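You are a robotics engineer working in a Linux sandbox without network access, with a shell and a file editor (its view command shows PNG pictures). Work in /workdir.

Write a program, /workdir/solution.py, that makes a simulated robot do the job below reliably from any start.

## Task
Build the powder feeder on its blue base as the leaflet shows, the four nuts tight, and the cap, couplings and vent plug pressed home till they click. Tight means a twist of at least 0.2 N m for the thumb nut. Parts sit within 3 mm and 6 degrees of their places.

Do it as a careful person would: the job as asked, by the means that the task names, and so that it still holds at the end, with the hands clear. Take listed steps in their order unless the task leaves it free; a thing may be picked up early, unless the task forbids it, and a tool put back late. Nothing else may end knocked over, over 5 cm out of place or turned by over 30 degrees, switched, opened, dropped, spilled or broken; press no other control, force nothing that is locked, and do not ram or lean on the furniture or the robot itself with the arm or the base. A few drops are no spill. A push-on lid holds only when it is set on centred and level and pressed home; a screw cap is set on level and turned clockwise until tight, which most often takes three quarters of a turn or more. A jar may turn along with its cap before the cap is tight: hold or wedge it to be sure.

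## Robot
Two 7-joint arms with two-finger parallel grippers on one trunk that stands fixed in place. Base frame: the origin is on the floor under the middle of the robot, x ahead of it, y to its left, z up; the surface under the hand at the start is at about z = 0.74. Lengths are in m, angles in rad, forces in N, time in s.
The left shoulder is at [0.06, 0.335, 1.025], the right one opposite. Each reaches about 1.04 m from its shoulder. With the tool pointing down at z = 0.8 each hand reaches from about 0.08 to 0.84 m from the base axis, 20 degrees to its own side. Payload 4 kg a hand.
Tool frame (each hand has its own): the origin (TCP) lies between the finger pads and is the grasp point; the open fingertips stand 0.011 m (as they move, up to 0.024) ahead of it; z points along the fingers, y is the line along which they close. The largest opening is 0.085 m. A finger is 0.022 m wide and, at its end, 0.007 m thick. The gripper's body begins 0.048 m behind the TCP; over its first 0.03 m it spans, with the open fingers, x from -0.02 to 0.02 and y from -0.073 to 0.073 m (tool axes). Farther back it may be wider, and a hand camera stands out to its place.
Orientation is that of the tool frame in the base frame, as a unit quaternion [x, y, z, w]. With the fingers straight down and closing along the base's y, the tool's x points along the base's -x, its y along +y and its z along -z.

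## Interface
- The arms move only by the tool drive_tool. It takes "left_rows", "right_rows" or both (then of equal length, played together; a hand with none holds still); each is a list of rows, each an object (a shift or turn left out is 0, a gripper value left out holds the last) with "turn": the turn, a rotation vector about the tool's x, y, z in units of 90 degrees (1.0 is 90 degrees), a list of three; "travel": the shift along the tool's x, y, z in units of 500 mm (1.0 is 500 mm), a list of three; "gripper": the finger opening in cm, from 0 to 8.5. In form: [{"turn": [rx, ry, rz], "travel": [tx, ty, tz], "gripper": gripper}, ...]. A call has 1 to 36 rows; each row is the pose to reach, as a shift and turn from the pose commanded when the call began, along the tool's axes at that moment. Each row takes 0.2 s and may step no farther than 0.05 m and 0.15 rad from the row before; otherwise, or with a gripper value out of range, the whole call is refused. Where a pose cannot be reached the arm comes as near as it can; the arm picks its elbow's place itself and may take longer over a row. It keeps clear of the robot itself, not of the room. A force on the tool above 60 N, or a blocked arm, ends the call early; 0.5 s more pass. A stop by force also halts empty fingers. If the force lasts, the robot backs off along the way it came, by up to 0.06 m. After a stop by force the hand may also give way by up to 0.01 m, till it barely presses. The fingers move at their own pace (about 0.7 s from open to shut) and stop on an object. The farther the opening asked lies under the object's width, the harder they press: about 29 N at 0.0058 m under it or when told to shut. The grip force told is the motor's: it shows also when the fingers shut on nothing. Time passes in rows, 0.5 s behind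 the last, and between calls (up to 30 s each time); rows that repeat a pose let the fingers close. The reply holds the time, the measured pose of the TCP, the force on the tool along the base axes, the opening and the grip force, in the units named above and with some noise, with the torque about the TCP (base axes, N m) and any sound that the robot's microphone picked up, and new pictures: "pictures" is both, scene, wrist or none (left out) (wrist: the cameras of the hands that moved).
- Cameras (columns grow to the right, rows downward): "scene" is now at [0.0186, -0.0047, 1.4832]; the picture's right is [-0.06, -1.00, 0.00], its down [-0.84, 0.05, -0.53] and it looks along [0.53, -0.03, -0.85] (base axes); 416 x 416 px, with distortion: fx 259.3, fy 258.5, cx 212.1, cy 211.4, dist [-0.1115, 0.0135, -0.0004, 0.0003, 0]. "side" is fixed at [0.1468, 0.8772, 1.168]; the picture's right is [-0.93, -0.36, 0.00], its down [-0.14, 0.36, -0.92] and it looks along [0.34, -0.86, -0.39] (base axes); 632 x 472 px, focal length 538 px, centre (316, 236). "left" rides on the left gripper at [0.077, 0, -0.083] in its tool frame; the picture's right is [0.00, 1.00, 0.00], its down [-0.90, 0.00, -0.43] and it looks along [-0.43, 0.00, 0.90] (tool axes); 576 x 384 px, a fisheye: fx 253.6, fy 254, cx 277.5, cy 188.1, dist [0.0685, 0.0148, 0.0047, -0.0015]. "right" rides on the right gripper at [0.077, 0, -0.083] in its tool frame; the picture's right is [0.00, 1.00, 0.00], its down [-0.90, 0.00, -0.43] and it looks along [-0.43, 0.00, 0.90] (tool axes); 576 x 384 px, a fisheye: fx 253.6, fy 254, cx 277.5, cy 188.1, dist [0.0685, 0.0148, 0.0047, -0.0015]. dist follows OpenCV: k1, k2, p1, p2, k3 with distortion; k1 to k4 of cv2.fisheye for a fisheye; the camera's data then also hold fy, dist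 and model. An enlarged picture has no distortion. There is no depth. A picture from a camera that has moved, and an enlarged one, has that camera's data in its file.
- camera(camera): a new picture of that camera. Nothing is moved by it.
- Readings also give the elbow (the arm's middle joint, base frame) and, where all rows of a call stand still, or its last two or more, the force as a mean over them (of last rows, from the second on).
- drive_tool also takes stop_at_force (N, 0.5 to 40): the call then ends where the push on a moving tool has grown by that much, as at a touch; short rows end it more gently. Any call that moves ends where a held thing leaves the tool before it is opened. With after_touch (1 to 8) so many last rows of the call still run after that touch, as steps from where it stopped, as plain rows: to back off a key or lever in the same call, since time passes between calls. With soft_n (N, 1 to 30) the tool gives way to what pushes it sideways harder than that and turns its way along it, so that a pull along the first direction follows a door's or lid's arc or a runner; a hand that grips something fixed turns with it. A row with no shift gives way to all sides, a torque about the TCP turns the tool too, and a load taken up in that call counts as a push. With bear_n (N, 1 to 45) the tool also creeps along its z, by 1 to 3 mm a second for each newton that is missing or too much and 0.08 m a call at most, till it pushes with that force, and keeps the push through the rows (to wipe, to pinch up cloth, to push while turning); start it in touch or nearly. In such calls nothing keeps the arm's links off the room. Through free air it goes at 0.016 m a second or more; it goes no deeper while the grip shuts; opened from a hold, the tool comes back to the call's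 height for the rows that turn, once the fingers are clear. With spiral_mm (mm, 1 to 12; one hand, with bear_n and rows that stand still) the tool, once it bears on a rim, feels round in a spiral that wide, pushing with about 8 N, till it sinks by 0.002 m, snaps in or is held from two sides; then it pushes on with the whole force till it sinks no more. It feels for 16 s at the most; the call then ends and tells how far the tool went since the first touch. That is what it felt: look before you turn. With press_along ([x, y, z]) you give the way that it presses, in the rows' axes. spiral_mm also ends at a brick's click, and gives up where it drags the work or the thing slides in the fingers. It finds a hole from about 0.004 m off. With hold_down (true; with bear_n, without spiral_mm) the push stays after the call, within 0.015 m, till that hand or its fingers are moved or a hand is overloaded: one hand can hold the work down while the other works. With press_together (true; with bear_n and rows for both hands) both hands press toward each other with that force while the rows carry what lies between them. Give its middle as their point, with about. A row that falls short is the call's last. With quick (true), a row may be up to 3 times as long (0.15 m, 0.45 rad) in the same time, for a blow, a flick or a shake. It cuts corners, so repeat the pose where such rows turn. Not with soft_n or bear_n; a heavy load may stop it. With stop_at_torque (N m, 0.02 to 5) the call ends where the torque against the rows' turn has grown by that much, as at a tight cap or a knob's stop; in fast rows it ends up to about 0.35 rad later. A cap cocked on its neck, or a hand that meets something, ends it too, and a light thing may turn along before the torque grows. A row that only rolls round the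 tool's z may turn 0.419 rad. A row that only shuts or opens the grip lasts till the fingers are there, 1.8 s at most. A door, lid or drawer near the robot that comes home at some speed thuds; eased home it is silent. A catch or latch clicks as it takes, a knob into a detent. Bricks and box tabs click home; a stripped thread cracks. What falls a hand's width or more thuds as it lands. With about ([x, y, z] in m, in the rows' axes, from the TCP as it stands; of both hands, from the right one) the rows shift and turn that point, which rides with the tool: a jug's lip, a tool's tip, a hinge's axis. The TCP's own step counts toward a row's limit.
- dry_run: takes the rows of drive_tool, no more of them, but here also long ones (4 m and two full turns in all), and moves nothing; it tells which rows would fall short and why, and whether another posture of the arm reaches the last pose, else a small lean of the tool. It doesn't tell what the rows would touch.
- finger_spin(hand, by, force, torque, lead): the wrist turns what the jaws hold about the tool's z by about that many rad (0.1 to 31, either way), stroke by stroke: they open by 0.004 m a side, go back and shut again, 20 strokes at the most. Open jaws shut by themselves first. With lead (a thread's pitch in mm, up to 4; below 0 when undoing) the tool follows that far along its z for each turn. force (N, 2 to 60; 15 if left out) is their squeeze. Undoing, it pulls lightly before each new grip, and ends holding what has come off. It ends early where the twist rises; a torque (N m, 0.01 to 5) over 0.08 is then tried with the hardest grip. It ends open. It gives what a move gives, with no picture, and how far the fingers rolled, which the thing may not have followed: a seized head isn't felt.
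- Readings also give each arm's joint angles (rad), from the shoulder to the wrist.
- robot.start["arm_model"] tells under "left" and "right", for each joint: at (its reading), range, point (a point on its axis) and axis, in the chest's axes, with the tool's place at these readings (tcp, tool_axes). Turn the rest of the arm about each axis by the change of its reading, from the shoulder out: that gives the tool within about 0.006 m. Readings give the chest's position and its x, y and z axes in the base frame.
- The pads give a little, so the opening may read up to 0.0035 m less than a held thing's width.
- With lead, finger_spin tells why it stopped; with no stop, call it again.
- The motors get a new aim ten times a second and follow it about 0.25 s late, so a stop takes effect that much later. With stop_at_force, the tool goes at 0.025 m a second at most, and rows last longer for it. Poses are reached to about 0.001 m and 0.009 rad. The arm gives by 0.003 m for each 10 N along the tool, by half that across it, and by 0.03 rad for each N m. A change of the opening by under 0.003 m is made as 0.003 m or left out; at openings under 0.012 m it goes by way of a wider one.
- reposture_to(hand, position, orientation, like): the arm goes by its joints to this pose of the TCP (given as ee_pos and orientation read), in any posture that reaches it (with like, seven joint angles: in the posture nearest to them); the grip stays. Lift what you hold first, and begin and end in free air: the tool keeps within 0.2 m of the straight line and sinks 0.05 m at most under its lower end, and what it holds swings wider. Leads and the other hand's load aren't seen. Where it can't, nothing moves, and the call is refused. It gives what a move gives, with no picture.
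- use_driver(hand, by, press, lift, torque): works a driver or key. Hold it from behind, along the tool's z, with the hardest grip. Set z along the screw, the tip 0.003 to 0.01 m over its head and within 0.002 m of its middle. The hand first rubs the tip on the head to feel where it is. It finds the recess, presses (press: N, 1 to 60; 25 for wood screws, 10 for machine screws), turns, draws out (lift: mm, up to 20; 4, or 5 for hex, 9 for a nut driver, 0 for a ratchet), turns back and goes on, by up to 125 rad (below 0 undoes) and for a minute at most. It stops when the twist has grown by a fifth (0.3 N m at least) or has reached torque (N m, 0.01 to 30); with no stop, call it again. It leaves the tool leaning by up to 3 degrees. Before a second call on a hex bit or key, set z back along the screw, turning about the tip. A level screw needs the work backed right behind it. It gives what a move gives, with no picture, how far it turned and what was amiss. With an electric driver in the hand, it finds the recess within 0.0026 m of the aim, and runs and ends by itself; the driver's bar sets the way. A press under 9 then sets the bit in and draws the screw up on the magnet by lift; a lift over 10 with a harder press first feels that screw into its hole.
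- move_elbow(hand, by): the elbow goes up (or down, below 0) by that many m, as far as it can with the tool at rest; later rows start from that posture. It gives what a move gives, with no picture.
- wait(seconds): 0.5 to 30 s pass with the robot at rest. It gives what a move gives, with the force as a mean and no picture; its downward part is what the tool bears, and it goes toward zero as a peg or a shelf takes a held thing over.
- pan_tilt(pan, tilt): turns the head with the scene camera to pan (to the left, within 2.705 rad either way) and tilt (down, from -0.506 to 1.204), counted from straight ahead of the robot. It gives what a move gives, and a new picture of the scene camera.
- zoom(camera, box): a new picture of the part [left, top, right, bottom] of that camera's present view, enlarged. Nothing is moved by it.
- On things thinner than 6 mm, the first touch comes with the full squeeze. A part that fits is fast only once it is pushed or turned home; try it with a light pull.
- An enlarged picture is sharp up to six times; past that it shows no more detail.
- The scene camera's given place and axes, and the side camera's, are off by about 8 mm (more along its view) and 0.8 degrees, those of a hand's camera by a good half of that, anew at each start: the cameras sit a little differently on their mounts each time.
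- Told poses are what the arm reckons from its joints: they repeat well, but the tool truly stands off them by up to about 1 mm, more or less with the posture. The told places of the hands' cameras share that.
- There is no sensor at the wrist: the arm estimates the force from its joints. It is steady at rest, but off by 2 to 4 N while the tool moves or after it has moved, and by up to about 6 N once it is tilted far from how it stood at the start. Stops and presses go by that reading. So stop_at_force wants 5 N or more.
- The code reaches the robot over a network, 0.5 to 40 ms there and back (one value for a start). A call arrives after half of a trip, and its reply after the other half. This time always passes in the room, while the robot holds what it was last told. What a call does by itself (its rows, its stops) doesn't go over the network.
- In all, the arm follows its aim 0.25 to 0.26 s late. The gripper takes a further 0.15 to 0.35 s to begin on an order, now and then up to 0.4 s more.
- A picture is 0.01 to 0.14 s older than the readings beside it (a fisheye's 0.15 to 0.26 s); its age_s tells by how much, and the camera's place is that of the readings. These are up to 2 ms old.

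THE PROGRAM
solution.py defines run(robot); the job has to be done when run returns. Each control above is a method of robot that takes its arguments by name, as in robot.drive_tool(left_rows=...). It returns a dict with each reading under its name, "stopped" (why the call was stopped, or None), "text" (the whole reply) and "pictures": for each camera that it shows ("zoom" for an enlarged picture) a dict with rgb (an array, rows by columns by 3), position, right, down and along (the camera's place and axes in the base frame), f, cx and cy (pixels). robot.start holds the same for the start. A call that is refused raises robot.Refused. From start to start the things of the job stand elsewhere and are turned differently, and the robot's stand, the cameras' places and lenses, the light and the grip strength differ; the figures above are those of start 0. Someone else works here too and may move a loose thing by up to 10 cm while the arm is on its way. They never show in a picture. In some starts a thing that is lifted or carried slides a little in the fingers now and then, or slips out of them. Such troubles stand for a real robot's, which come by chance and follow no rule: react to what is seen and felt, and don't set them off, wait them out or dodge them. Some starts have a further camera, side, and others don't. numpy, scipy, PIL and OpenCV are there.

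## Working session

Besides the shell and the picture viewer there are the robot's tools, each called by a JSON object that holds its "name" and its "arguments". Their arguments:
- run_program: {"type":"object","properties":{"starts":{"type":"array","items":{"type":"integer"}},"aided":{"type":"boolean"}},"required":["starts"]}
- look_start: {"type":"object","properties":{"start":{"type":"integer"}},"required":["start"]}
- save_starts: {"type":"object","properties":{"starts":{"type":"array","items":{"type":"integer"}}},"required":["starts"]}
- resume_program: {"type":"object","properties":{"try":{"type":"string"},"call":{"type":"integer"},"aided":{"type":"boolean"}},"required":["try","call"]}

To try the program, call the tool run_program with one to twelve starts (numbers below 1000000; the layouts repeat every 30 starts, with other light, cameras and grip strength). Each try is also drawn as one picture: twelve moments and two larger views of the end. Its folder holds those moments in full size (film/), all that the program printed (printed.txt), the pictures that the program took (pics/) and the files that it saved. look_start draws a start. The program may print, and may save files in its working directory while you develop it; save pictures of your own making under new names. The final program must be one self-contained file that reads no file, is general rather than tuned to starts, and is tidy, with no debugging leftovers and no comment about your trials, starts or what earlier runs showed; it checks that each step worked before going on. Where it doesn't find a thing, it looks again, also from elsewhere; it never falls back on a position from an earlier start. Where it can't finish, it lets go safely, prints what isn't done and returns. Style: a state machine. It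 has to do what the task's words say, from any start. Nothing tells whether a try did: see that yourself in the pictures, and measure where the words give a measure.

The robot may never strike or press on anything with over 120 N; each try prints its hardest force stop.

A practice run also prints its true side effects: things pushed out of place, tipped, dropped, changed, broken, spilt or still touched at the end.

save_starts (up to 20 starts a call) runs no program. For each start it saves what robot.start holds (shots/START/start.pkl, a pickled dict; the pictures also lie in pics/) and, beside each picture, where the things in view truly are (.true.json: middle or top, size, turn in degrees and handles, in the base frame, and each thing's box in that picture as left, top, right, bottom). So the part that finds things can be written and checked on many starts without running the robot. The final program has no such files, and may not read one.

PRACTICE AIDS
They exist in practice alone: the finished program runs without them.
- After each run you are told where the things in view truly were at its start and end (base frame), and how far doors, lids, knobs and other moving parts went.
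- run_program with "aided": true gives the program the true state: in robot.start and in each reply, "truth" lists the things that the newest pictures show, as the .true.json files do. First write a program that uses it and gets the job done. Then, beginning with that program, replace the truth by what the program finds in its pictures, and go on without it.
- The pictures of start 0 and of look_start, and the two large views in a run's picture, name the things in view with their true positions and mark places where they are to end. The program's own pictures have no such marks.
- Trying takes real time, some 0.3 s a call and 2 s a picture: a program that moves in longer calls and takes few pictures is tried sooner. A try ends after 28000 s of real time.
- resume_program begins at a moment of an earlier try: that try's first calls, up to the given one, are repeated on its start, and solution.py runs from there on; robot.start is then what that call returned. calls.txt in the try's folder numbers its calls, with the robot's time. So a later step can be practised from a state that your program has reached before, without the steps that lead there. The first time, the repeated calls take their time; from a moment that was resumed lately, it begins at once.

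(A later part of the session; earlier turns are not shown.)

```bash
cd /workdir; cat src/60_job.py | sed -n 420,640p
```

```text
    # Planning

    def planner(self, thing=None, foreseen=()):
        return Planner(self.world, self.arms, self.shunned, thing, foreseen)

    def first_hop(self, things, seat):
        """The first hop toward a seat; it clears away whatever lies on the part or hems it in."""
        best = Hop(math.inf)
        for hops in (1, 2, 3):
            for thing in things if best.cost > (hops - 1) * (HOP_COST + 1.5) else ():
                extra = HOP_COST * bool(self.world.burden(thing))
                hop = self.planner(thing).way(thing.pose, seat, hops, best.cost - extra)
                best = cheapest([best, replace(hop, cost=hop.cost + extra)])
        if best.arm:
            burden = self.world.burden(best.thing)
            return self.planner(burden).aside() if burden else best
        gaps = {other: np.linalg.norm(other.middle - things[0].middle) - other.kind.model.radius
                for other in self.world.things if other.loose and other is not things[0]}
        neighbours = sorted((other for other in gaps if gaps[other] < 90), key=gaps.get)
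        if not neighbours and not self.shunned:
            self.world.doubt(things[0])
        return cheapest([self.planner(other).aside() for other in neighbours[:1]])

    def adopt(self, hop, state):
        if not hop.arm:
            self.shunned = []
            raise Setback("there is no grip for the part")
        self.hop, self.arm = hop, hop.arm
        if state is State.INSPECT:
            hop.thing.pose = hop.hold.start
        return state

    def next_step(self):
        self.steps.pop(0)
        self.setbacks, self.rounds, self.misses, self.shunned = 0, 0, 0, []
        return State.CHOOSE

    def miss_receiver(self, receiver):
        """At first the whole feeder is looked for. If that does not help, the receiver has come off it."""
        self.misses += 1
        if self.misses < 3 or not receiver.fitted or receiver is self.world.feeder:
            return self.world.lose(receiver)
        self.steps = list(itertools.dropwhile(lambda step: step.part != receiver.kind.name, STEPS))
        for thing in (self.world.named(step.part) for step in self.steps):
            thing.lost, thing.fitted = thing.lost or thing.fitted, False
        self.misses = 0

    def holding(self):
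        return any(arm.load for arm in self.arms)

    def hover(self):
        return raised(self.hop.put, self.hop.seat.entry + HOVER)

    def near_seat(self):
        return np.linalg.norm((place(self.hop.arm.pose) - place(self.hop.put))[:2]) < 15

    def grip_point(self):
        return apply(self.hop.take, Z * (fingertip(self.hop.hold.width) - BITE))

    # Moving

    def go(self, arm, goal, opening=None):
        """Takes one hand to a pose with its arm in the usual posture, and the other hand out of the way."""
        for other in self.arms:
            if other is not arm and other.miss(other.parked) > 20:
                self.travel(other, other.parked)
        self.travel(arm, goal, opening)
        if arm.twisted:
            self.untwist(arm, goal)
            self.travel(arm, goal)

    def travel(self, arm, goal, opening=None):
        goal = arm.within_reach(goal)
        for attempt in range(3):
            if attempt == 2 or attempt and arm.twisted:
                self.untwist(arm, goal)
            self.follow_route(arm, goal, opening)
            if arm.miss(goal) < 4:
                return
        self.shunned.append((arm, goal))
        raise Setback(f"the {arm.side} arm does not reach its goal")

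    def follow_route(self, arm, goal, opening=None):
        arm.drive(self.planner().route(arm, goal, max(opening or 0, arm.opening)), opening)
        self.check_load()
        if arm.stopped:
            raise Setback(f"the {arm.side} arm was stopped: {arm.stopped}")

    def untwist(self, arm, goal):
        """Rises clear of everything and swings to the usual posture over a goal."""
        start, end = self.planner().aloft(arm, (arm.pose, goal))
        self.follow_route(arm, start)
        if arm.pose[2, 3] > start[2, 3] - 15:
            arm.reposture(end)
            self.check_load()

    def sink(self, goal, heights):
        """Lowers the hand gently through heights above a pose; gives how far above it the hand ends."""
        for height in heights:
            if not self.arm.creep(raised(goal, height)):
                break
        self.check_load()
        return self.arm.pose[2, 3] - goal[2, 3]

    def note_load(self, held):
        """Records the pose of the part in the hand."""
        self.hop = replace(self.hop, hold=replace(self.hop.hold, held=held))
        self.hop.arm.load = self.hop.thing.kind.model, held

    def check_load(self):
        """Notices a part that has slipped out, and opens the fingers before they shut on something else."""
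        hop = self.hop
        if not self.holding() or hop.arm.opening > max(hop.hold.width - 5, 1):
            return
        arm, thing, over_seat = hop.arm, hop.thing, self.near_seat()
        thing.pose = arm.pose @ arm.load[1]
        thing.pose = hop.seat.pose if over_seat else raised(thing.pose, TABLE_Z - thing.heights[0])
        self.fell_on_seat = over_seat and hop.seat.finish in (Finish.SET, Finish.CLICK)
        thing.held, thing.lost, arm.load = False, not self.fell_on_seat, None
        arm.set_opening(hop.hold.width + 3)
        raise Setback(f"the {thing.kind.name} slipped out of the fingers")

    def let_go(self, pose):
        arm, thing = self.arm, self.hop.thing
        arm.set_opening(self.planner(thing).opening_for(arm.pose, self.hop.hold.width))
        thing.pose, thing.held, arm.load, self.regrip = pose, False, None, False

    # Measuring

    def visit(self, spot):
        """Four views that cover the table around a spot."""
        lookout = self.planner().lookout(spot)
        if lookout is None:
            return []
        self.arm, pose = lookout
        self.go(self.arm, pose, None if self.arm.load else WIDEST)
        return [view for dx, dy in itertools.product((-107, 107), (-100, 100))
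                for view in self.arm.look((spot[0] + dx, spot[1] + dy, TABLE_Z), 140)]

    def look_at(self, thing, point):
        """A view of a whole thing and, of a large one, a closer view around a point."""
        radius = thing.kind.model.radius
        return self.arm.look(thing.middle, radius + 10) + (self.arm.look(point, 34) if radius > 45 else [])

    def fit(self, thing, views, grid, yaws=(0,)):
        lean = 0.0 if thing.pose[2, 2] > 0.99999 else 0.04
        return refit(thing.kind.model, thing.pose, views, grid, (2, 2, 2, lean, lean, thing.yaw_play),
                     self.world.shapes(thing), [Z * yaw for yaw in yaws])

    def confirm(self, thing, point):
        """Takes a thing's pose from the earlier views and new ones; False if they do not agree."""
        model, others = thing.kind.model, self.world.shapes(thing)
        sight, views = unit(point - self.views[0].eye), self.look_at(thing, point)
        if sum(len(Outline(view, model, thing.pose, others)) for view in views) < FEWEST_POINTS:
            return False
        axes = views[-1].pose[:3, :3]
        for reach in (4, 30):
            pose = self.fit(thing, self.views + views, lattice(reach, 0.6, [sight]))
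            fit = support(model, pose, views, others)
            if fit < LIKELY:
                nudged = refit(model, pose, views, lattice(1.6, 0.4, axes.T[:2]), (1, 1, 0, 0, 0, 0), others, axes=axes)
                if (nudged_fit := support(model, nudged, views, others)) > fit + 0.1:
                    pose, fit = nudged, nudged_fit
            if fit > SEEN:
                self.world.found(thing, pose)
                return True
        return False

    def measure_load(self):
        """Finds the part's pose in the hand; gives how far it has slid."""
        arm, kind, hold = self.arm, self.hop.thing.kind, self.hop.hold
        model, others = kind.model, self.world.shapes()
        views = arm.look(apply(arm.pose @ hold.held, model.middle), model.radius + 10, past_load=False)
        tool, spin = views[0].tool, 0.02 * bool(kind.turns)
        axes, pivot = tool[:3, :3], apply(tool, Z * (fingertip(hold.width) - BITE))
        pose = polish(model, tool @ hold.held, views, (0.3, 0.3, 0.1, 0.002, 0.02, spin), others, axes=axes)
        grid = lattice((8, 9), 0.8, (unit(np.cross(axes[:, 1], Z)), Z)) - 7 * Z
        angles = np.arange(-20, 20.1, min(100 / model.radius, 4))[:, None] * DEG

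        def evidence(guess):
            return support(model, guess, views, others) * len(Outline(views[0], model, guess, others)) ** 0.5

        for axis in (axes[:, 1], pose[:3, 2])[:1 + bool(kind.turns)]:
            slid = refit(model, pose, views, grid, (1, 0.3, 1, 0.002, 0.05, spin), others, angles * axis, axes, pivot)
            pose = slid if evidence(slid) > 1.2 * evidence(pose) else pose
        least = SEEN + (-0.06 if kind.paint == "clear" else 0.04)
        if self.hop.seat.finish is not Finish.PARK and support(model, pose, views, others) < least:
            self.regrip = True
            raise Setback(f"the {kind.name} does not sit well in the hand")
        self.note_load(inverse(tool) @ pose)
        return apart(hold.held, self.hop.hold.held)

    def measure_nut(self):
        """How high the nut stands over the cover."""
        nut, cover, seat = self.hop.thing, self.world.cover, self.hop.seat
        views, others = self.look_at(cover, place(seat.pose) + 10 * Z), self.world.shapes(cover)
        pose = refit(COVER, cover.pose, views, lattice(6, 0.75), (1, 1, 0, 0, 0, 0.03), others,
                     np.arange(-4, 4.1, 1)[:, None] * DEG * Z)
        if support(COVER, pose, views, others) < SEEN:
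            raise Setback("the cover is not seen well")
        self.world.found(cover, pose)
        views, others = views[-1:], self.world.shapes(nut)
        pose = refit(NUT, seat.pose, views, Z * np.arange(-4, 17, 0.5)[:, None], (0.3, 0.3, 1, 0, 0, 0), others)
        if support(NUT, pose, views, others) < SEEN - 0.06:
            if not nut.fitted:
                self.world.lose(nut)
            raise Setback("the nut is not seen on its stud")
        height = pose[2, 3] - seat.pose[2, 3]
        nut.pose = raised(seat.pose, height)
        return height


def run(robot):
    Job(robot).run()
```

```bash
cd /workdir; cat src/50_planner.py
```

```text
# ---------------------------------------------------------------------------
# Planning
# ---------------------------------------------------------------------------


class Setback(Exception):
    """A step did not go as it should."""


class Finish(enum.Enum):
    """What is done with a part once it is on its seat."""

    PARK = enum.auto()
    SET = enum.auto()
    CLICK = enum.auto()
    RUN_DOWN = enum.auto()
    SCREW = enum.auto()


STEEPEST = {Finish.PARK: 71 * DEG, Finish.SET: 46 * DEG, Finish.CLICK: 36 * DEG}
TILTS = np.array([0, 10, -10, 18, -18, 25, -25, 30, -30, 37, -37, 45, -45, 55, 65]) * DEG
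BITE, SKIM, SOCKET_DROP = 8.0, 1.5, 4.0
HOVER, BERTH, AMPLE, TALLEST_PART, FEEDER_YARD = 14.0, 14.0, 25.0, 73.0, 200.0
HOP_COST = 2.6


@dataclass(frozen=True, eq=False)
class Seat:
    """A place for a part, on a receiver or else on the table.

    The part sinks into it by entry, rests on the spot as rest tells, and is let go drop above it.
    """

    receiver: Thing
    spot: np.ndarray
    entry: float
    finish: Finish
    rest: np.ndarray = field(default_factory=frame)
    drop: float = 0.0

    @property
    def pose(self):
        return (self.spot if self.receiver is None else self.receiver.pose @ self.spot) @ self.rest

    @property
    def goal(self):
        return raised(self.pose, self.drop)

    @property
    def mouth(self):
        return place(self.goal) + self.entry * Z

    def spun(self, angle):
        return replace(self, spot=self.spot @ turn_z(angle))


@dataclass(frozen=True, eq=False)
class Hold:
    """A part at the pose start between the fingers; held is its pose in the tool's frame."""

    width: float
    start: np.ndarray
    held: np.ndarray
    cost: float = 0.0
    rough: bool = False


@dataclass(frozen=True, eq=False)
class Hop:
    """One arm's taking of a thing and putting it on a seat."""

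    cost: float
    arm: Arm = None
    thing: Thing = None
    hold: Hold = None
    seat: Seat = None

    @property
    def take(self):
        return self.thing.pose @ inverse(self.hold.held)

    @property
    def put(self):
        return self.seat.goal @ inverse(self.hold.held)


def cheapest(hops):
    return min(hops, key=lambda hop: hop.cost, default=Hop(math.inf))


def grip_lines(kind, pose):
    """Each grip, the part's pose to go with it, its line's pose, and how far its two touches lie aside."""
    for grip in kind.grips:
        spin, point = turn_z(grip.spin), shift(0, grip.offset, grip.height)
        yield (grip, pose, pose @ point @ spin, 0.0) if kind.turns else (grip, pose @ spin, pose @ spin @ point, 0.0)
    if abs(pose[2, 2]) > 0.7:
        return
    points = apply(pose, kind.model.corners)
    for yaw in np.arange(0, 180, 15) * DEG:
        local = apply(turn_z(-yaw), points)
        near, far = (local[side * local[:, 1] > (side * local[:, 1]).max() - 0.5].mean(0) for side in (-1, 1))
        width, aside = local[:, 1].max() - local[:, 1].min(), np.linalg.norm((far - near)[::2])
        for offset in (0, -4, 4, -8, 8) if width < WIDEST - 10 and aside < 0.4 * width else ():
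            line = turn_z(yaw) @ frame((near + far) / 2 + offset * X)
            yield Grip(width, 0, 0, rough=True), pose, line, aside / 2 + abs(offset)


def holds(kind, pose, seat):
    """The ways to hold a part that keep the fingertips clear where it is and on the seat."""
    steepest = 0.15 if len(kind.grips) > 2 else 0.4
    for grip, start, line, aside in grip_lines(kind, pose):
        closing, up_there = line[:3, 1], start[:3, :3] @ seat.rest[2, :3]
        if abs(closing[2]) > steepest or abs(closing @ up_there) > 0.15:
            continue
        if grip.rough and (seat.receiver or max(up_there[2], seat.rest[2, 2]) < 0.95):
            continue
        points, tip = apply(start, kind.model.corners), fingertip(grip.width)
        tips = list(itertools.product((-PAD_WIDTH / 2, PAD_WIDTH / 2), (-grip.width / 2, grip.width / 2), [tip]))
        floors = [(up, place(start) @ up + grip.floor - drop if start[:3, 2] @ up > 0.9 and grip.floor
                   else (points @ up).min() + SKIM) for up, drop in ((up_there, seat.drop), (Z, 0.0))]
        slanted = frame(place(line)) @ swing(closing * [1, 1, 0], closing)
        for side, tilt in itertools.product((-90 * DEG, 90 * DEG), TILTS):
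            tool = slanted @ pointing_down(0, math.atan2(closing[1], closing[0]) + side, tilt) @ shift(z=BITE - tip)
            for up, floor in floors:
                tool = frame(up * max(floor - (apply(tool, tips) @ up).min(), 0)) @ tool
            x, _, z = apply(inverse(tool), place(line))
            bite = min(tip - z, PAD_WIDTH / 2 - abs(x) - aside)
            if bite > -1 and tool[:3, 2] @ up_there < 0:
                weak = (max(3 - bite, 0) / 2.5) ** 2 * (3 if seat.finish is Finish.CLICK else 1)
                cost = weak + 0.5 * tilt ** 2 + 0.5 * tilt ** 4 + 20 * closing[2] ** 2 + 2 * grip.rough
                yield Hold(grip.width, start, inverse(tool) @ start, cost, grip.rough)


def gap_to(model, pose, points):
    """How near a shape comes to points, as far as it matters."""
    local = apply(inverse(pose), points)
    near = np.all((local > model.low - AMPLE) & (local < model.high + AMPLE), axis=1)
    return model.distance(local[near]).min(initial=AMPLE)


class Planner:
    """Plans grips and ways among the things on the table, but for the one at hand, and any foreseen shapes."""

    def __init__(self, world, arms, shunned, thing=None, foreseen=()):
        self.world, self.arms, self.shunned, self.thing = world, arms, shunned, thing
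        self.shapes, self.costs = [*world.shapes(thing), *foreseen], {}
        self.cloud = np.vstack([np.zeros((0, 3)), *(apply(pose, points) for model, pose in self.shapes
                                                    for points in (model.skin[0], model.corners))])

    # Room

    def room_at_work(self, tool, opening):
        """The room around a hand whose fingertips skim what they work on."""
        hand = hand_model(round(opening))
        corners = apply(tool, hand.corners)
        beside = self.cloud[self.cloud[:, 2] > corners[:, 2].min() - 0.5]
        return min(gap_to(hand, tool, beside), corners[hand.corners[:, 2] < -40, 2].min() - TABLE_Z - 2,
                   self.world.extent[1][0] - corners[:, 0].max())

    def tall_points(self):
        return KDTree(self.cloud[self.cloud[:, 2] > TABLE_Z + TALLEST_PART])

    def room_for_arm(self, arm, tool):
        distances, _ = self.tall_points.query(arm.sweep(tool), distance_upper_bound=ARM_RADIUS + AMPLE)
        return min(distances.min() - ARM_RADIUS, AMPLE)

    def room_on_way(self, arm, tool, opening, floor=TABLE_Z):
        """The room around an arm, its hand and its load."""
        room = self.room_for_arm(arm, tool)
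        hand = swept_hand(*sorted((round(opening), round(arm.opening))))
        for model, pose in [(hand, np.eye(4)), *([arm.load] if arm.load else [])]:
            corners = apply(tool @ pose, model.corners)
            near = self.cloud[self.cloud[:, 2] > corners[:, 2].min() - AMPLE]
            room = min(room, gap_to(model, tool @ pose, near), corners[:, 2].min() - floor,
                       self.world.extent[1][0] - corners[:, 0].max() + AMPLE)
        return room

    def opening_for(self, tool, width):
        """The opening that shares the room between the part and its neighbours."""
        return width + 2 * max((2, 3.5, 5, 7), key=lambda gap: min(gap, self.room_at_work(tool, width + 2 * gap)))

    def share_hidden(self, arm, tool, point, but=None):
        """How much of a point's surroundings is hidden from the camera by things that are not part of them."""
        shapes = [(model, pose) for model, pose in self.shapes
                  if (but is None or pose is not but.pose) and gap_to(model, pose, point[None]) > 6]
        return hidden(place(tool @ arm.mount), circle(point + 2 * Z, 12, 10, fewest=8)[0], shapes).mean()

    def dislike(self, arm, tool):
        """The cost of a pose at which the arm has failed before."""
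        return sum(1.5 for other, pose in self.shunned if other is arm and apart(pose, tool) < 50)

    def hindrance(self, arm, tool, width, point, but=None):
        """The cost of working at a pose: for lack of room or sight, and for earlier failures."""
        key = (arm.side, round(width), *np.round(tool[:3, 3]), *np.round(20 * tool[:3, :3]).ravel())
        if key not in self.costs:
            room = min(self.room_at_work(tool, width + 4), 2 * (self.room_for_arm(arm, tool) - BERTH))
            self.costs[key] = math.inf
            if room > 0.8:
                blind = self.share_hidden(arm, raised(tool, 25), point, but)
                self.costs[key] = (max(12 - room, 0) / 6) ** 2 + 2 * blind + 5 * blind ** 4 + self.dislike(arm, tool)
        return self.costs[key]

    def fouls(self, hold):
        """Whether the hand would touch the thing with more than its fingers' ends."""
        points = apply(hold.held, self.thing.kind.model.skin[0])
        points = points[points[:, 2] < fingertip(hold.width) - PAD_LENGTH]
        return hand_model(round(hold.width + 4)).distance(points).min(initial=0) < 0

    # Hops

    def hop(self, pose, seat, bound=math.inf, in_hand=None):
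        """The cheapest hop of the thing from a pose, or from the hand, to a seat."""
        kind, best = self.thing.kind, Hop(bound)
        arms, options = ([in_hand.arm], [in_hand.hold]) if in_hand else (self.arms, list(holds(kind, pose, seat)))
        if not options:
            return Hop(math.inf)
        turns = kind.turns if seat.receiver and kind.turns else 24
        seats = [seat.spun(2 * math.pi * k / turns) for k in range(turns)]
        grasps = np.array([inverse(hold.held) for hold in options])
        takes = np.array([hold.start for hold in options]) @ grasps
        puts = np.array([seat.goal for seat in seats]) @ grasps[:, None]
        tilt = np.arccos(np.clip(-puts[..., 2, 2], -1, 1))
        tilt_cost = np.where(tilt < STEEPEST.get(seat.finish, 6 * DEG) + 5 * DEG * bool(in_hand),
                             (0.8 if seat.finish is Finish.PARK else 2.5) * tilt ** 2, np.inf)
        costs = np.array([tilt_cost + arm.effort(puts) + 0.1 * (arm.miss(arm.parked) < 20) for arm in arms])
        if not in_hand:
            costs += np.array([arm.effort(takes) + [hold.cost for hold in options] for arm in arms])[..., None]
        middle = apply(pose, kind.model.middle)
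        for a, h, s in zip(*np.unravel_index(np.argsort(costs, axis=None), costs.shape)):
            cost, width = costs[a, h, s], options[h].width
            if cost >= best.cost:
                break
            cost += 0 if in_hand else self.hindrance(arms[a], takes[h], width, middle)
            if cost < best.cost:
                cost += self.hindrance(arms[a], puts[h, s], width, seats[s].mouth, seat.receiver)
            if cost < best.cost and (in_hand or not self.fouls(options[h])):
                best = Hop(cost, arms[a], self.thing, options[h], seats[s])
        return best if best.arm else Hop(math.inf)

    def free_spots(self):
        """Places on the table with room for the thing, where both arms reach well."""
        free = self.world.table
        cells = np.round((self.cloud[:, :2] - GROUND[0, 0, :2]) / CELL).astype(int)
        free[tuple(np.clip(cells, 0, np.array(free.shape) - 1).T)] = False
        spare = CELL * ndimage.distance_transform_edt(free) - self.thing.kind.model.radius
        inland = CELL * ndimage.distance_transform_edt(self.world.table)
        from_feeder = np.linalg.norm((GROUND - place(self.world.base.pose))[..., :2], axis=2)
        worth = (2 * np.minimum(spare, 55) + np.minimum(inland, 130) + np.minimum(from_feeder, FEEDER_YARD)
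                 - np.linalg.norm((GROUND[..., :2] - (440, 0)) * (0.7, 0.5), axis=2))
        worth[spare < 12] = -np.inf
        spots = []
        while len(spots) < 7 and worth.max() > -np.inf:
            spots.append(GROUND[np.unravel_index(worth.argmax(), worth.shape)].astype(float))
            worth[np.linalg.norm(GROUND - spots[-1], axis=2) < 90] = -np.inf
        return spots

    def stopovers(self, pose):
        """Seats on which the thing can wait for a new grip; none on which it rests less well."""
        kind, rack = self.thing.kind, self.world.rack
        taken = [thing.middle for thing in self.world.things if thing.loose and thing is not self.thing]
        seats = [Seat(rack, socket, RACK_TOP - socket[2, 3] - SOCKET_DROP, Finish.PARK, drop=SOCKET_DROP)
                 for socket, spot in zip(kind.sockets, self.world.sockets(kind))
                 if all(np.linalg.norm((middle - place(spot))[:2]) > 25 for middle in taken)]
        rests = [rest for rest in kind.rests[kind.tippy:] if rest[2, 2] > max(pose[2, 2], -0.5) - 0.4]
        return seats + [Seat(None, level(spot), 3.0, Finish.PARK, rest) for rest in rests for spot in self.free_spots]

    def way(self, pose, seat, hops, bound=math.inf, in_hand=None):
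        """The first hop of the cheapest way to a seat, with the cost of the whole way."""
        best = self.hop(pose, seat, bound, in_hand)
        for stopover in self.stopovers(pose) if hops > 1 else ():
            left = min(best.cost, bound) - HOP_COST
            first = self.hop(pose, stopover, left, in_hand) if left > 0 else Hop(math.inf)
            if first.arm:
                rest = self.way(first.seat.pose, seat, hops - 1, left - first.cost)
                best = cheapest([best, replace(first, cost=first.cost + HOP_COST + rest.cost)])
        return best

    def aside(self, in_hand=None):
        """The cheapest hop that takes the thing to any stopover."""
        best = Hop(math.inf)
        for stopover in self.stopovers(self.thing.pose):
            best = cheapest([best, self.hop(self.thing.pose, stopover, best.cost, in_hand)])
        return best

    # Ways through the air

    def lookout(self, spot):
        """The arm and pose for a wide look at a spot of the table; None if there is none."""
        options = []
        for arm, (tilt, ahead), height in itertools.product(self.arms, ((10 * DEG, -22), (28 * DEG, 150)), (405, 470)):
            axes = pointing_down((0, 0, 0), 0, tilt)
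            pose = frame((spot[0] - ahead, spot[1], TABLE_Z + height) - apply(axes, place(TOLD_MOUNT))) @ axes
            cost = arm.effort(pose) + tilt + height / 100 + bool(arm.load) + 0.3 * (arm.outward * spot[1] < 0)
            if cost < math.inf and self.room_on_way(arm, pose, WIDEST) > BERTH:
                options.append((cost, arm, pose))
        return min(options, key=lambda option: option[0])[1:] if options else None

    def viewpoint(self, arm, tool, point, opening, but=None):
        """A pose from which the camera sees a point from another side than from the tool's pose."""
        sight, options = point - place(tool @ arm.mount), []
        for share, spin, distance in itertools.product((0, 0.5, 1), np.arange(-150, 181, 30) * DEG,
                                                       (165, 195, 230, 280, 340)):
            axes = frame(axes=(turn_z(spin) @ straightened(tool, share))[:3, :3])
            pose = frame(point - apply(axes, place(arm.mount) + distance * Z)) @ axes
            parallax = angle_between(axes[:3, 2], sight)
            options.append((0.4 * share + 0.6 * abs(spin) + distance / 120 + max(0.5 - parallax, 0) * 10, pose))
        poses = np.array([pose for _, pose in options])
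        costs = np.array([cost for cost, _ in options]) + 0.5 * arm.effort(poses)
        best, least = None, math.inf
        for cost, pose in sorted(zip(costs, poses), key=lambda option: option[0]):
            if cost < least and self.room_on_way(arm, pose, opening) > BERTH + 2:
                cost += 3 * self.share_hidden(arm, pose, point, but) + self.dislike(arm, pose)
                if cost < least:
                    best, least = pose, cost
        if best is None:
            raise Setback("there is no place to look from")
        return best

    def route(self, arm, goal, opening):
        """The lowest free way to a pose: up, across and down. It keeps ample room where it can."""
        start, goal = arm.pose, arm.within_reach(goal)
        needs = [min(BERTH, self.room_on_way(arm, end, opening) - 2.5) for end in (start, goal)]
        strain = max(1.0, arm.strain(np.array([start, goal])).max())
        roll = max(LAST_ROLL, arm.farthest_roll([start]) + 0.05)
        far = np.linalg.norm((place(goal) - place(start))[:2]) > 200
        margins = (AMPLE, TABLE_Z + far * (TALLEST_PART - BERTH)), (BERTH - 3, TABLE_Z)

        def free(first, poses, need, floor=TABLE_Z):
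            return all(self.room_on_way(arm, pose, opening, floor) >= need for pose in stepped(first, poses, 14))

        for excess, (berth, floor), height, share in itertools.product(
                (0.12, 0.7), margins, (0, 25, 55, 90, 130, 180, 240, 310), (0, 1)):
            z = height + min(start[2, 3], goal[2, 3])
            ends = [arm.within_reach(raised(end, max(z - end[2, 3], 0))) for end in (start, goal)]
            up, down = (self.leg(arm, a, b) for a, b in ((start, ends[0]), (ends[1], goal)))
            across = self.crossing(arm, ends[0], ends[1], share)
            path = up + up[-1:] + across + across[-1:] * bool(down) + down
            if (arm.strain(np.array(path)).max() < strain + excess and arm.farthest_roll(path) < roll
                    and free(ends[0], across, berth, floor) and free(start, up, needs[0])
                    and free(ends[1], down, needs[1])):
                return stepped(start, path, ROW_SHIFT + 8)
        raise Setback("there is no free way for the hand")

    def aloft(self, arm, ends):
        """Poses over two ends, high enough for a swing by the joints, and within the arm's range."""
        line = np.linspace(place(ends[0]), place(ends[1]), 5)
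        near = (np.linalg.norm((self.cloud[:, None] - line)[..., :2], axis=2) < 280).any(1)
        z = self.cloud[near, 2].max(initial=TABLE_Z + 110) + 85 + (arm.load[0].high[2] if arm.load else 0)
        found = []
        for end in ends:
            over, home = (raised(pose, max(z, end[2, 3]) - pose[2, 3]) for pose in (end, arm.parked))
            found.append(next((pose for pose in [over, *between(over, home)] if arm.strain(pose) < 0.97), home))
        return found

    @staticmethod
    def leg(arm, start, end):
        return [arm.within_reach(pose) for pose in between(start, end)] if apart(start, end) > 1 else []

    @staticmethod
    def crossing(arm, start, end, share):
        """A way that keeps the hand's roll within its range, with that share of the lean taken out."""
        a, b = straightened(start, share), straightened(end, share)
        paths = [between(start, a)[:-1] + between(a, b, extra_roll=extra)[:-1] + between(b, end)
                 for extra in (0, -2 * math.pi, 2 * math.pi)]
        return [arm.within_reach(pose) for pose in min(paths, key=arm.farthest_roll)]
```

```bash
cd /workdir; cat src/35_search.py
```

```text
# ---------------------------------------------------------------------------
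# Finding things on the table
# ---------------------------------------------------------------------------

CELL = 3.0
GROUND = np.stack(np.meshgrid(np.arange(90, 1200, CELL), np.arange(-870, 960, CELL), TABLE_Z,
                              indexing="ij"), -1)[:, :, 0].astype(np.float32)
PLAUSIBLE, LIKELY, CERTAIN = 0.38, 0.52, 0.7


def peaks(values, gap, least):
    """Indices of the local maxima of a map, gap cells apart at least."""
    size = 2 * int(gap) + 1
    tops = (values >= cv2.dilate(values, np.ones((size, size), np.uint8))) & (values > least)
    return [tuple(index) for index in np.argwhere(tops)]


def within(points, extent, margin=0.0):
    """Which points lie over the table, given its least and greatest x and y."""
    return np.all((points[..., :2] > extent[0] - margin) & (points[..., :2] < extent[1] + margin), axis=-1)


def overlap(a, b):
    """Whether two shapes, (model, pose) pairs, would lie well inside each other."""
    (small, small_pose), (large, large_pose) = sorted((a, b), key=lambda shape: shape[0].radius)
    relative = inverse(large_pose) @ small_pose
    if np.linalg.norm(apply(relative, small.middle) - large.middle) > small.radius + large.radius:
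        return False
    return np.mean(large.distance(apply(relative, small.skin[0])) < -2.5) > 0.3


@dataclass(eq=False)
class Find:
    """A pose at which a station seems to show a thing, and how well, from 0 to 1."""

    kind: Kind
    pose: np.ndarray
    station: "Station"
    score: float

    @property
    def middle(self):
        return apply(self.pose, self.kind.model.middle)

    def claims(self, other):
        """Whether this find takes up the pixels that the other one rests on."""
        behind = other.station.along_sight(apply(other.pose, other.kind.model.skin[0]), 0.0)
        covered = hidden(other.station.eye, behind, [(self.kind.model, self.pose)])
        gap = np.linalg.norm(self.middle - other.middle)
        return covered.mean() > 0.4 or gap < 0.6 * min(self.kind.model.radius, other.kind.model.radius)


def best_find(finds):
    return max(finds, key=lambda find: find.score)


class Sketches:
    """How a kind of thing looks from above in all its turns about its middle: points on its edges and its skin."""

    STEP, EDGE_POINTS, SKIN_POINTS = 18, 64, 16

    def __init__(self, kind):
        model, eye, rows = kind.model, 400 * Z, []
        for lean in np.arange(0, 181, self.STEP) * DEG:
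            spins = round(360 / self.STEP * math.sin(lean) / kind.turns) if kind.turns else 1
            for spin in np.linspace(0, 2 * math.pi / max(kind.turns, 1), max(spins, 1), endpoint=False):
                pose = turn_y(lean) @ turn_z(spin) @ frame(-model.middle)
                points, along, _ = model.edges(apply(inverse(pose), eye), model.radius / 20)
                edges, skin = (np.flatnonzero(~hidden(eye, apply(pose, local), [(model, pose)]))
                               for local in (points, model.skin[0]))
                cells = np.column_stack([apply(pose, points[edges])[:, :2] // (model.radius / 10),
                                         edge_bins(along[edges] @ pose[:2, :3].T)])
                edges = edges[np.sort(np.unique(cells, axis=0, return_index=True)[1])]
                length = len(edges)
                edges, skin = (seen[np.linspace(0, len(seen) - 1, count).astype(int)]
                               for seen, count in ((edges, self.EDGE_POINTS), (skin, self.SKIN_POINTS)))
                for roll in np.arange(0, 360, self.STEP) * DEG:
                    rolled = turn_z(roll) @ pose
                    rows.append((rolled, apply(rolled, points[edges]), apply(rolled, (points + along)[edges]),
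                                 apply(rolled, model.skin[0][skin]), length))
        self.poses, self.edges, self.beyond, self.skin, self.lengths = map(np.array, zip(*rows))


sketches_of = functools.lru_cache(maxsize=3)(Sketches)


class Station:
    """The views from one place."""

    def __init__(self, views):
        self.views, self.eye, self.outlines = views, views[0].eye, {}

    def ground(self):
        """Which cells of the table's plane the views show, and their tints."""
        seen, tints = np.zeros(GROUND.shape[:2], bool), np.zeros((*GROUND.shape[:2], 4), np.float32)
        for view in self.views:
            shown = view.shows(GROUND.reshape(-1, 3)).reshape(seen.shape)
            tints[shown] = view.tint_at(GROUND[shown])
            seen |= shown
        return seen, tints

    def paint_map(self, paint, area=True):
        seen, tints = self.ground
        found = np.zeros(seen.shape, np.float32)
        found[seen & area] = likeness(tints[seen & area], paint)
        return found

    def along_sight(self, points, z):
        """Where the sight lines through the points are at the height z."""
        return self.eye + (points - self.eye) * (z - self.eye[2]) / (points[..., 2:] - self.eye[2])

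    def floor_behind(self, point, known):
        """The height at which the sight lines around a point of the table first meet something."""
        rays = point + lattice(50, 25) - self.eye
        hits = [solid.hit(apply(inverse(pose), self.eye), rays @ pose[:3, :3]).min()
                for model, pose in known for solid in model.solids]
        return self.eye[2] + min([1.0, *hits]) * rays[0, 2]

    def views_of(self, point, radius=0.0):
        return [view for view in self.views if view.contains(view.project(point), -radius * view.scale(point))]

    def share_shown(self, model, pose, known):
        points = apply(pose, model.skin[0][::3])
        return float(np.any([view.shows(points, known) for view in self.views], axis=0).mean())

    def outline(self, view, model, pose):
        """The outline of a known thing."""
        key = view, model, pose.tobytes()
        if key not in self.outlines:
            self.outlines[key] = Outline(view, model, pose)
        return self.outlines[key]

    def own_matches(self, view, model, pose, known):
        """How well a thing's outline lies on edges of a view. Those of known things count for nothing."""
        outline, middle = Outline(view, model, pose, known), apply(pose, model.middle)
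        own = np.ones(len(outline), bool)
        for other, where in known:
            centre = apply(where, other.middle)
            if np.linalg.norm(self.along_sight(middle, centre[2]) - centre) < model.radius + other.radius:
                own &= ~outline.runs_along(self.outline(view, other, where))
        return outline.matches()[own] if 2 * own.sum() > len(own) else outline.matches() * own

    def judge(self, kind, pose, known):
        model = kind.model
        shown = self.share_shown(model, pose, known)
        if shown < 0.3 or any(overlap((model, pose), shape) for shape in known):
            return Find(kind, pose, self, 0.0)
        views = self.views_of(apply(pose, model.middle), model.radius)
        colour = min(1, 0.2 + 1.3 * paint_match(model, pose, views, known))
        edges = mean_of([self.own_matches(view, model, pose, known) for view in views])
        usual = 1.0 if pose[2, 2] > -0.9 else 0.9
        return Find(kind, pose, self, edges * colour * min(1, 0.4 + shown) * usual)

    def best_of(self, kind, poses, known, reach, keep=1):
        """Shifts and fits the poses, and gives the likeliest one."""
        model = kind.model
        views = self.views_of(apply(poses[0], model.middle), 0.7 * model.radius)
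        step = np.clip(model.radius / 14, 1.2, 6)
        grid = lattice(reach, step)
        scores = scan(model, poses, views, grid, step, known)
        fitted = [polish(model, frame(grid[scores[k].argmax()]) @ poses[k], views, (step, step, 0, 0, 0, 0.1),
                         known, reaches=(1.5 * step, 0.8 * step, 1.0, 0.5))
                  for k in np.argsort(-scores.max(1))[:keep]]
        return best_find([self.judge(kind, pose, known) for pose in fitted])

    def follow(self, kind, point, floor, known):
        """The best of the ways in which a thing may rest on the sight line through a point."""
        finds = []
        for rest in kind.rests:
            spot = self.along_sight(point, floor + apply(rest, kind.model.middle)[2]) * [1, 1, 0] + floor * Z
            span = 360 if abs(rest[2, 2]) < 0.99 else 360 // kind.turns if kind.turns else 1
            yaws = np.arange(0, span, 6 if kind.model.radius > 80 else 12) * DEG
            finds.append(self.best_of(kind, [level(spot, yaw) @ rest for yaw in yaws], known,
                                      0.45 * kind.model.radius + 3, keep=2))
            if finds[-1].score > CERTAIN:
                break
        return best_find(finds)

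    def unexplained(self, view, kind, known, extent, cell):
        """Maps, in cells of so many pixels, of a kind's paint and of the edges that nothing known accounts for."""
        pixels = np.dstack(np.meshgrid(*[np.arange(2, size, 4) for size in view.size]))
        points = view.on_level(pixels.reshape(-1, 2), TABLE_Z)
        open_table = view.shows(points, [shape for shape in known if shape[0] is LEAFLET]) & within(points, extent)
        mask = cv2.erode(open_table.reshape(pixels.shape[:2]).astype(np.uint8), np.ones((7, 7), np.uint8))
        weight, angle = view.ridges
        weight = weight * (weight > 50) * cv2.resize(mask, tuple(view.size))
        for shape in known:
            outline = self.outline(view, *shape)
            for u, v in outline.uv.astype(int).tolist():
                cv2.circle(weight, (u, v), round(2 + outline.scale), 0, -1)
        paint = cv2.resize(255 * likeness(view.tints - view.wood, kind.paint, True), tuple(view.size))
        maps = np.array([*edge_maps(weight, angle, max(round(0.7 * cell), 1)), paint], np.uint8)
        return maps[:, cell // 2::cell, cell // 2::cell]

    def glimpses(self, view, kind, known, extent):
        """Scores and rough poses, at any lean and height, of the best matches in each ninth of a view."""
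        model, sketches = kind.model, sketches_of(kind)
        cell = max(round(np.clip(model.radius / 10, 1.5, 7) * view.scale(view.on_level(view.size / 2, TABLE_Z))), 2)
        half = math.ceil(view.size[0] / 6 / cell)
        maps = np.pad(self.unexplained(view, kind, known, extent, cell), [(0, 0), *[(2 * half, 2 * half)] * 2])
        windows = np.lib.stride_tricks.sliding_window_view(maps, (2 * half + 1,) * 2, axis=(1, 2))

        def mean(layers, pixels):
            u, v = np.clip(pixels // cell + half, 0, np.array(windows.shape[2:0:-1]) - 1).astype(int).T
            return sum((windows[index] for index in zip(layers.T, v, u)), np.uint16(0)) / np.float32(255 * len(u))

        for centre in view.size * (lattice(1, 1)[:, :2] + 1.5) / 3:
            point = view.on_level(centre, TABLE_Z)
            if not within(point, extent, 50):
                continue
            top = self.floor_behind(point, known) + 0.5 * model.radius
            for z in np.arange(TABLE_Z + 0.5 * model.radius, top + 20, 0.1 * (self.eye[2] - TABLE_Z)):
                facing = frame(self.along_sight(point, z)) @ swing(Z, self.eye - point)
                rows = np.flatnonzero(kind.tippy | (180 in kind.leans) | ((facing @ sketches.poses)[:, 2, 2] > -0.2))
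                edges, beyond, skin = (view.project(apply(facing, points[rows]))
                                       for points in (sketches.edges, sketches.beyond, sketches.skin))
                scores = (mean(edge_bins(beyond - edges), edges) * sketches.lengths[rows, None, None] ** 0.5
                          * (0.3 + mean(np.full(skin.shape[:2], EDGE_BINS), skin))).reshape(len(rows), -1)
                for k in np.argsort(-scores.max(1))[:2]:
                    pixel = centre + cell * (np.array(divmod(scores[k].argmax(), 2 * half + 1))[::-1] - half)
                    middle = view.on_level(pixel, z)
                    if within(middle, extent):
                        yield scores[k].max(), frame(middle) @ swing(Z, self.eye - middle) @ sketches.poses[rows[k]]

    def tumble(self, kind, known, extent):
        """Finds of a kind at any lean and height; as it usually rests, if that fits no worse."""
        glimpses = sorted((glimpse for view in self.views for glimpse in self.glimpses(view, kind, known, extent)),
                          key=lambda glimpse: -glimpse[0])
        finds = []
        for _, pose in glimpses:
            middle = apply(pose, kind.model.middle)
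            near = [find for find in finds if np.linalg.norm(self.along_sight(middle, find.middle[2]) - find.middle)
                    < 0.5 * kind.model.radius]
            if len(finds) < 10 and len(near) < 5 and all(find.score < CERTAIN for find in finds):
                finds.append(self.settle(kind, pose, known))
        if not finds or best_find(finds).score < PLAUSIBLE:
            return []
        find = best_find(finds)
        floor = apply(find.pose, kind.model.corners)[:, 2].min()
        return [best_find([find, self.follow(kind, find.middle, floor if floor > TABLE_Z + 6 else TABLE_Z, known)])]

    def settle(self, kind, pose, known):
        """Fits a rough pose in all six freedoms. One that hangs in the air counts less."""
        model, middle = kind.model, apply(pose, kind.model.middle)
        views, step = self.views_of(middle, 0.7 * model.radius), np.clip(model.radius / 24, 0.8, 3)
        axes = swing(Z, self.eye - middle)[:3, :3]
        turns = lattice((7, 7, 7 * bool(kind.turns)), 7, pose[:3, :3].T) * DEG
        poses = [frame(middle) @ turn(vector) @ frame(-middle) @ pose for vector in turns]
        grid = lattice(3.5, 1, axes.T * [[step], [step], [0.02 * np.linalg.norm(self.eye - middle)]])
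        scores = scan(model, poses, views, grid, step, known)
        best, nudge = np.unravel_index(scores.argmax(), scores.shape)
        pose = polish(model, frame(grid[nudge]) @ poses[best], views, (step, step, 8, 0.1, 0.1, 0.1), known,
                      reaches=(2 * step, 1.5 * step, step, 1.0, 0.7, 0.5), axes=axes)
        points = apply(pose, model.skin[0])
        gap = min([points[:, 2].min() - TABLE_Z,
                   *(other.distance(apply(inverse(where), points)).min() for other, where in known)])
        find = self.judge(kind, pose, known)
        return replace(find, score=0.93 * find.score / (1 + (gap / 18) ** 4))


def table_extent(stations):
    """The table top's least and greatest x and y."""
    wood = np.max([station.paint_map("wood") for station in stations], axis=0) > 0.5
    labels, _ = ndimage.label(ndimage.binary_opening(wood, iterations=2))
    wood = labels == np.bincount(labels[labels > 0]).argmax()
    rows, columns = (np.flatnonzero(count > 0.2 * count.max()) for count in (wood.sum(1), wood.sum(0)))
    return GROUND[rows[0], columns[0], :2], GROUND[rows[-1], columns[-1], :2]


def find_leaflet(stations):
    """The leaflet's pose, from the straight line on which its paper meets the table."""
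    count = np.sum([station.ground[0] for station in stations], axis=0).astype(np.float32)
    wood, white, grey = (sum(station.paint_map(paint) for station in stations) / np.maximum(count, 1)
                         for paint in ("wood", "white", "metal"))
    paper, seen = np.maximum(white, grey), np.minimum(count, 1)
    offsets = np.stack(np.meshgrid(*[np.arange(-255, 256, CELL)] * 2, 0, indexing="ij"), -1)[:, :, 0]

    def mean(values, area):
        total, shown = (cv2.filter2D(image, -1, area / area.sum(), borderType=cv2.BORDER_CONSTANT)
                        for image in (values, seen))
        return total / np.maximum(shown, 0.5)

    best, found = 0.4, None
    for yaw in np.arange(-21, 21.1, 1.5) * DEG:
        behind, aside = offsets @ bearing(yaw), np.abs(offsets @ bearing(yaw + 90 * DEG)) - LEAFLET_WIDTH / 2
        score = (mean(paper, (aside < 0) & (np.abs(behind - 8) < 8))
                 * mean(wood, (aside < 0) & (np.abs(behind + 8) < 8))
                 * mean(paper, (aside < 0) & (np.abs(behind - 80) < 60))
                 * (0.2 + mean(wood, (np.abs(aside - 20) < 15) & (np.abs(behind - 8) < 8))))
        if score.max() > best:
            best, spot = score.max(), GROUND[np.unravel_index(score.argmax(), score.shape)]
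            found = level(spot, yaw) @ turn_y(LEAFLET_LEAN)
    return found


class Search:
    """Finds things in the views of some stations, among the shapes that are known."""

    def __init__(self, stations, known, extent):
        self.stations, self.known, self.extent = stations, [], extent
        self.bare = {station: station.ground[0] & within(GROUND, extent) for station in stations}
        for shape in known:
            self.explain(shape)

    def explain(self, shape):
        self.known.append(shape)
        for station, bare in self.bare.items():
            bare[bare] = ~hidden(station.eye, GROUND[bare], [shape])

    def clues(self, kind, station):
        """Strength and place, on the table's plane, of what might be such a thing."""
        radius = kind.model.radius
        blobs = cv2.GaussianBlur(station.paint_map(kind.paint, self.bare[station]), (0, 0), 0.4 * radius / CELL)
        found = [(blobs[index], GROUND[index]) for index in peaks(blobs, 0.5 * radius / CELL, 0.1)]
        if kind.paint == "clear":
            found += [clue for view in station.views for clue in self.rim_clues(kind, station, view)]
        return found

    @staticmethod
    def rim_clues(kind, station, view):
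        """Clues from edges alone, for an upright thing that has hardly any colour."""
        middle = view.on_level(view.size / 2, TABLE_Z)
        grid = lattice(0.55 * view.size[0] / view.scale(middle), CELL)
        side = math.isqrt(len(grid))
        scores = scan(kind.model, [level(middle)], [view], grid, CELL).astype(np.float32).reshape(side, side)
        middles = (middle + kind.model.middle + grid).reshape(side, side, 3)
        return [(3 * scores[index], station.along_sight(middles[index], TABLE_Z))
                for index in peaks(scores, 0.7 * kind.model.radius / CELL, 0.15)]

    def second_opinion(self, find):
        """The find with its score averaged over all the stations that show its place."""
        scores, weights = [], []
        for station in self.stations:
            shown = station.share_shown(find.kind.model, find.pose, self.known)
            if station is find.station or shown > 0.6:
                seen = find if station is find.station else station.best_of(find.kind, [find.pose], self.known, 5)
                scores.append(seen.score)
                weights.append(shown ** 2 + 0.01)
        return replace(find, score=float(np.average(scores, weights=weights)))

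    def right_way_round(self, find):
        """The find in that quarter turn in which its marks are seen."""
        model = find.kind.model
        marks = CONNECTOR if model is BASE else model

        def evidence(pose):
            others = [(model, pose), *self.known]
            seen = [station.views_of(place(pose), model.radius) for station in self.stations]
            return sum(support(marks, pose, views, others) * paint_match(marks, pose, views, others) for views in seen)

        pose = max((find.pose @ turn_z(k * 90 * DEG) for k in range(4)), key=evidence)
        return find.station.judge(find.kind, pose, self.known)

    def candidates(self, kind, thorough, places=(), wanted=1, floor=TABLE_Z):
        """Finds of one kind: at the given places, at the clues and, if thorough, in any pose at all."""
        finds = [station.best_of(kind, [pose], self.known, 3)
                 for pose in places for station in self.stations if station.views_of(place(pose))]
        clues = [(strength * unit(station.eye - point)[2], station, point)
                 for station in self.stations for strength, point in self.clues(kind, station)]
        tries = 0
        for _, station, point in sorted(clues, key=lambda clue: -clue[0]):
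            good = [find.middle for find in finds if find.score > CERTAIN]
            if len(good) >= wanted or tries >= 12 + 2 * wanted:
                break
            if all(np.linalg.norm(station.along_sight(point, middle[2]) - middle) > kind.model.radius
                   for middle in good):
                finds.append(station.follow(kind, point, floor, self.known))
                tries += 1
        if thorough and sum(find.score > CERTAIN and self.is_new(find) for find in finds) < wanted:
            finds += [find for station in self.stations for find in station.tumble(kind, self.known, self.extent)]
        if finds and kind.turns == 1:
            finds = [self.right_way_round(best_find(finds))]
        return [self.second_opinion(find) for find in finds if find.score > PLAUSIBLE and self.is_new(find)]

    def is_new(self, find):
        """Whether a find is more than a second sight of a known thing."""
        return all(np.linalg.norm(apply(pose, model.middle) - find.middle) > 1.4 * model.radius
                   for model, pose in self.known if model is find.kind.model)


# ---------------------------------------------------------------------------
# What is known of the table
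# ---------------------------------------------------------------------------


@dataclass(eq=False)
class Thing:
    """A thing, where it was last seen and from where. The fitted ones are built on the base."""

    kind: Kind
    pose: np.ndarray = None
    eye: np.ndarray = None
    lost: bool = True
    held: bool = False
    fitted: bool = False
    thread_left: float = 0.0

    @property
    def shape(self):
        return self.kind.model, self.pose

    @property
    def middle(self):
        return apply(self.pose, self.kind.model.middle)

    @property
    def heights(self):
        """Its lowest and its highest z."""
        z = apply(self.pose, self.kind.model.corners)[:, 2]
        return z.min(), z.max()

    @property
    def sight(self):
        """The shift that takes it 1 mm higher on the line along which it was seen."""
        return (self.eye - self.middle) / (self.eye - self.middle)[2]

    @property
    def upright(self):
        return self.pose[2, 2] > 0.9

    @property
    def yaw_play(self):
        """How far a fit may turn it about the vertical; not at all where that would not show."""
        return 0.05 if self.kind.turns or abs(self.pose[2, 2]) < 0.9 else 0.0

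    @property
    def loose(self):
        return bool(self.kind.grips) and not (self.lost or self.held or self.fitted)


class World:
    def __init__(self):
        self.things = [Thing(kind) for kind in KINDS.values() for _ in range(4 if kind.name == "nut" else 1)]
        self.rack, self.base, self.cover = self.named("rack"), self.named("base"), self.named("cover")
        self.base.fitted = True
        self.leaflet, self.mirages = None, []
        self.extent = GROUND[0, 0, :2], GROUND[-1, -1, :2]

    @property
    def feeder(self):
        """The widest part of the feeder, by which the whole is told."""
        return self.cover if self.cover.fitted else self.base

    def named(self, name):
        return next(thing for thing in self.things if thing.kind.name == name)

    @property
    def table(self):
        """The cells of the table's plane that the table takes up."""
        return within(GROUND, self.extent)

    def tokens(self):
        """The things that can be told by their looks."""
        return [thing for thing in self.things if not thing.held and (thing is self.feeder or not thing.fitted)]

    def missing(self):
        return [thing for thing in self.tokens() if thing.lost]

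    def shapes(self, *but):
        found = [thing.shape for thing in self.things if not (thing.lost or thing.held or thing in but)]
        return found if self.leaflet is None else [*found, (LEAFLET, self.leaflet)]

    def joined(self, thing):
        return [other for other in self.things if other is thing or other.fitted and thing.fitted]

    def found(self, thing, pose):
        """Takes a new pose of a thing; what is built on the base moves as one."""
        change = np.eye(4) if thing.pose is None else pose @ inverse(thing.pose)
        for other in self.joined(thing):
            other.pose, other.lost = pose if other is thing else change @ other.pose, False

    def lose(self, thing):
        for other in self.joined(thing):
            other.lost = True

    def doubt(self, thing):
        """Takes a thing for lost, and asks for more proof before finding it in the same place again."""
        self.mirages.append((thing.kind, thing.middle))
        self.lose(thing)

    def burden(self, thing):
        """A loose thing that lies on top of this one, or None."""
        return next((other for other in self.things if other.loose and other is not thing
                     and other.heights[0] > thing.middle[2]
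                     and np.linalg.norm((other.middle - thing.middle)[:2]) < thing.kind.model.radius), None)

    def fitted_at(self, kind, pose):
        return next((thing for thing in self.things if thing.kind is kind and thing.fitted
                     and np.linalg.norm(place(thing.pose) - place(pose)) < 20), None)

    def sockets(self, kind):
        return [] if self.rack.lost else [self.rack.pose @ socket for socket in kind.sockets]

    def likely_places(self, kind):
        return self.sockets(kind) + [thing.pose for thing in self.missing()
                                     if thing.kind is kind and thing.pose is not None]

    def review(self, station):
        """Takes those things for lost that a station should show well and does not."""
        for thing in self.tokens():
            if not thing.lost and station.share_shown(*thing.shape, self.shapes(*self.joined(thing))) > 0.9:
                if station.best_of(thing.kind, [thing.pose], self.shapes(thing), 5).score < 0.6 * PLAUSIBLE:
                    self.lose(thing)

    def find_missing(self, stations, least, thorough=False):
        """Looks for the large things in turn, for the small ones together, and last for those under others."""
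        search = Search(stations, self.shapes(), self.extent)
        for thing in self.missing():
            if thing.kind.model.radius > 45:
                floor = thing.pose[2, 3] if thing is self.cover and thing.fitted else TABLE_Z
                loose = bool(thing.kind.grips) and not thing.fitted
                self.assign(search, search.candidates(thing.kind, thorough and loose, floor=floor), least)
        kinds = [thing.kind for thing in self.missing() if thing.kind.model.radius <= 45]
        self.assign(search, [find for kind in dict.fromkeys(kinds) for find in
                             search.candidates(kind, thorough, self.likely_places(kind), kinds.count(kind))], least)
        for top in self.things:
            if top.loose and not top.upright:
                self.find_beneath(top, search, least)

    def find_beneath(self, top, search, least):
        """Tries whether a lying thing rests on a missing flat one, and so is higher than it seemed."""
        for kind in dict.fromkeys(thing.kind for thing in self.missing() if thing.kind.flat):
            lifted = replace(top, pose=frame((TABLE_Z + kind.model.high[2] - top.heights[0]) * top.sight) @ top.pose)
            under, known = level((*lifted.middle[:2], TABLE_Z)), [*self.shapes(top), lifted.shape]
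            finds = [station.best_of(kind, [under], known, 0.8 * kind.model.radius)
                     for station in search.stations if station.views_of(place(under))]
            if any(find.score > least and search.is_new(find) for find in finds):
                top.pose = lifted.pose
                return self.assign(search, [best_find(finds)], least)

    def assign(self, search, finds, least):
        taken = []
        for find in sorted(finds, key=lambda find: -find.score):
            thing = next((thing for thing in self.missing() if thing.kind is find.kind), None)
            doubt = sum(0.1 for kind, middle in self.mirages
                        if kind is find.kind and np.linalg.norm(middle - find.middle) < 8)
            if thing and find.score > least + doubt and not any(other.claims(find) for other in taken):
                self.found(thing, find.pose)
                thing.eye = find.station.eye
                taken.append(find)
                search.explain(thing.shape)
```

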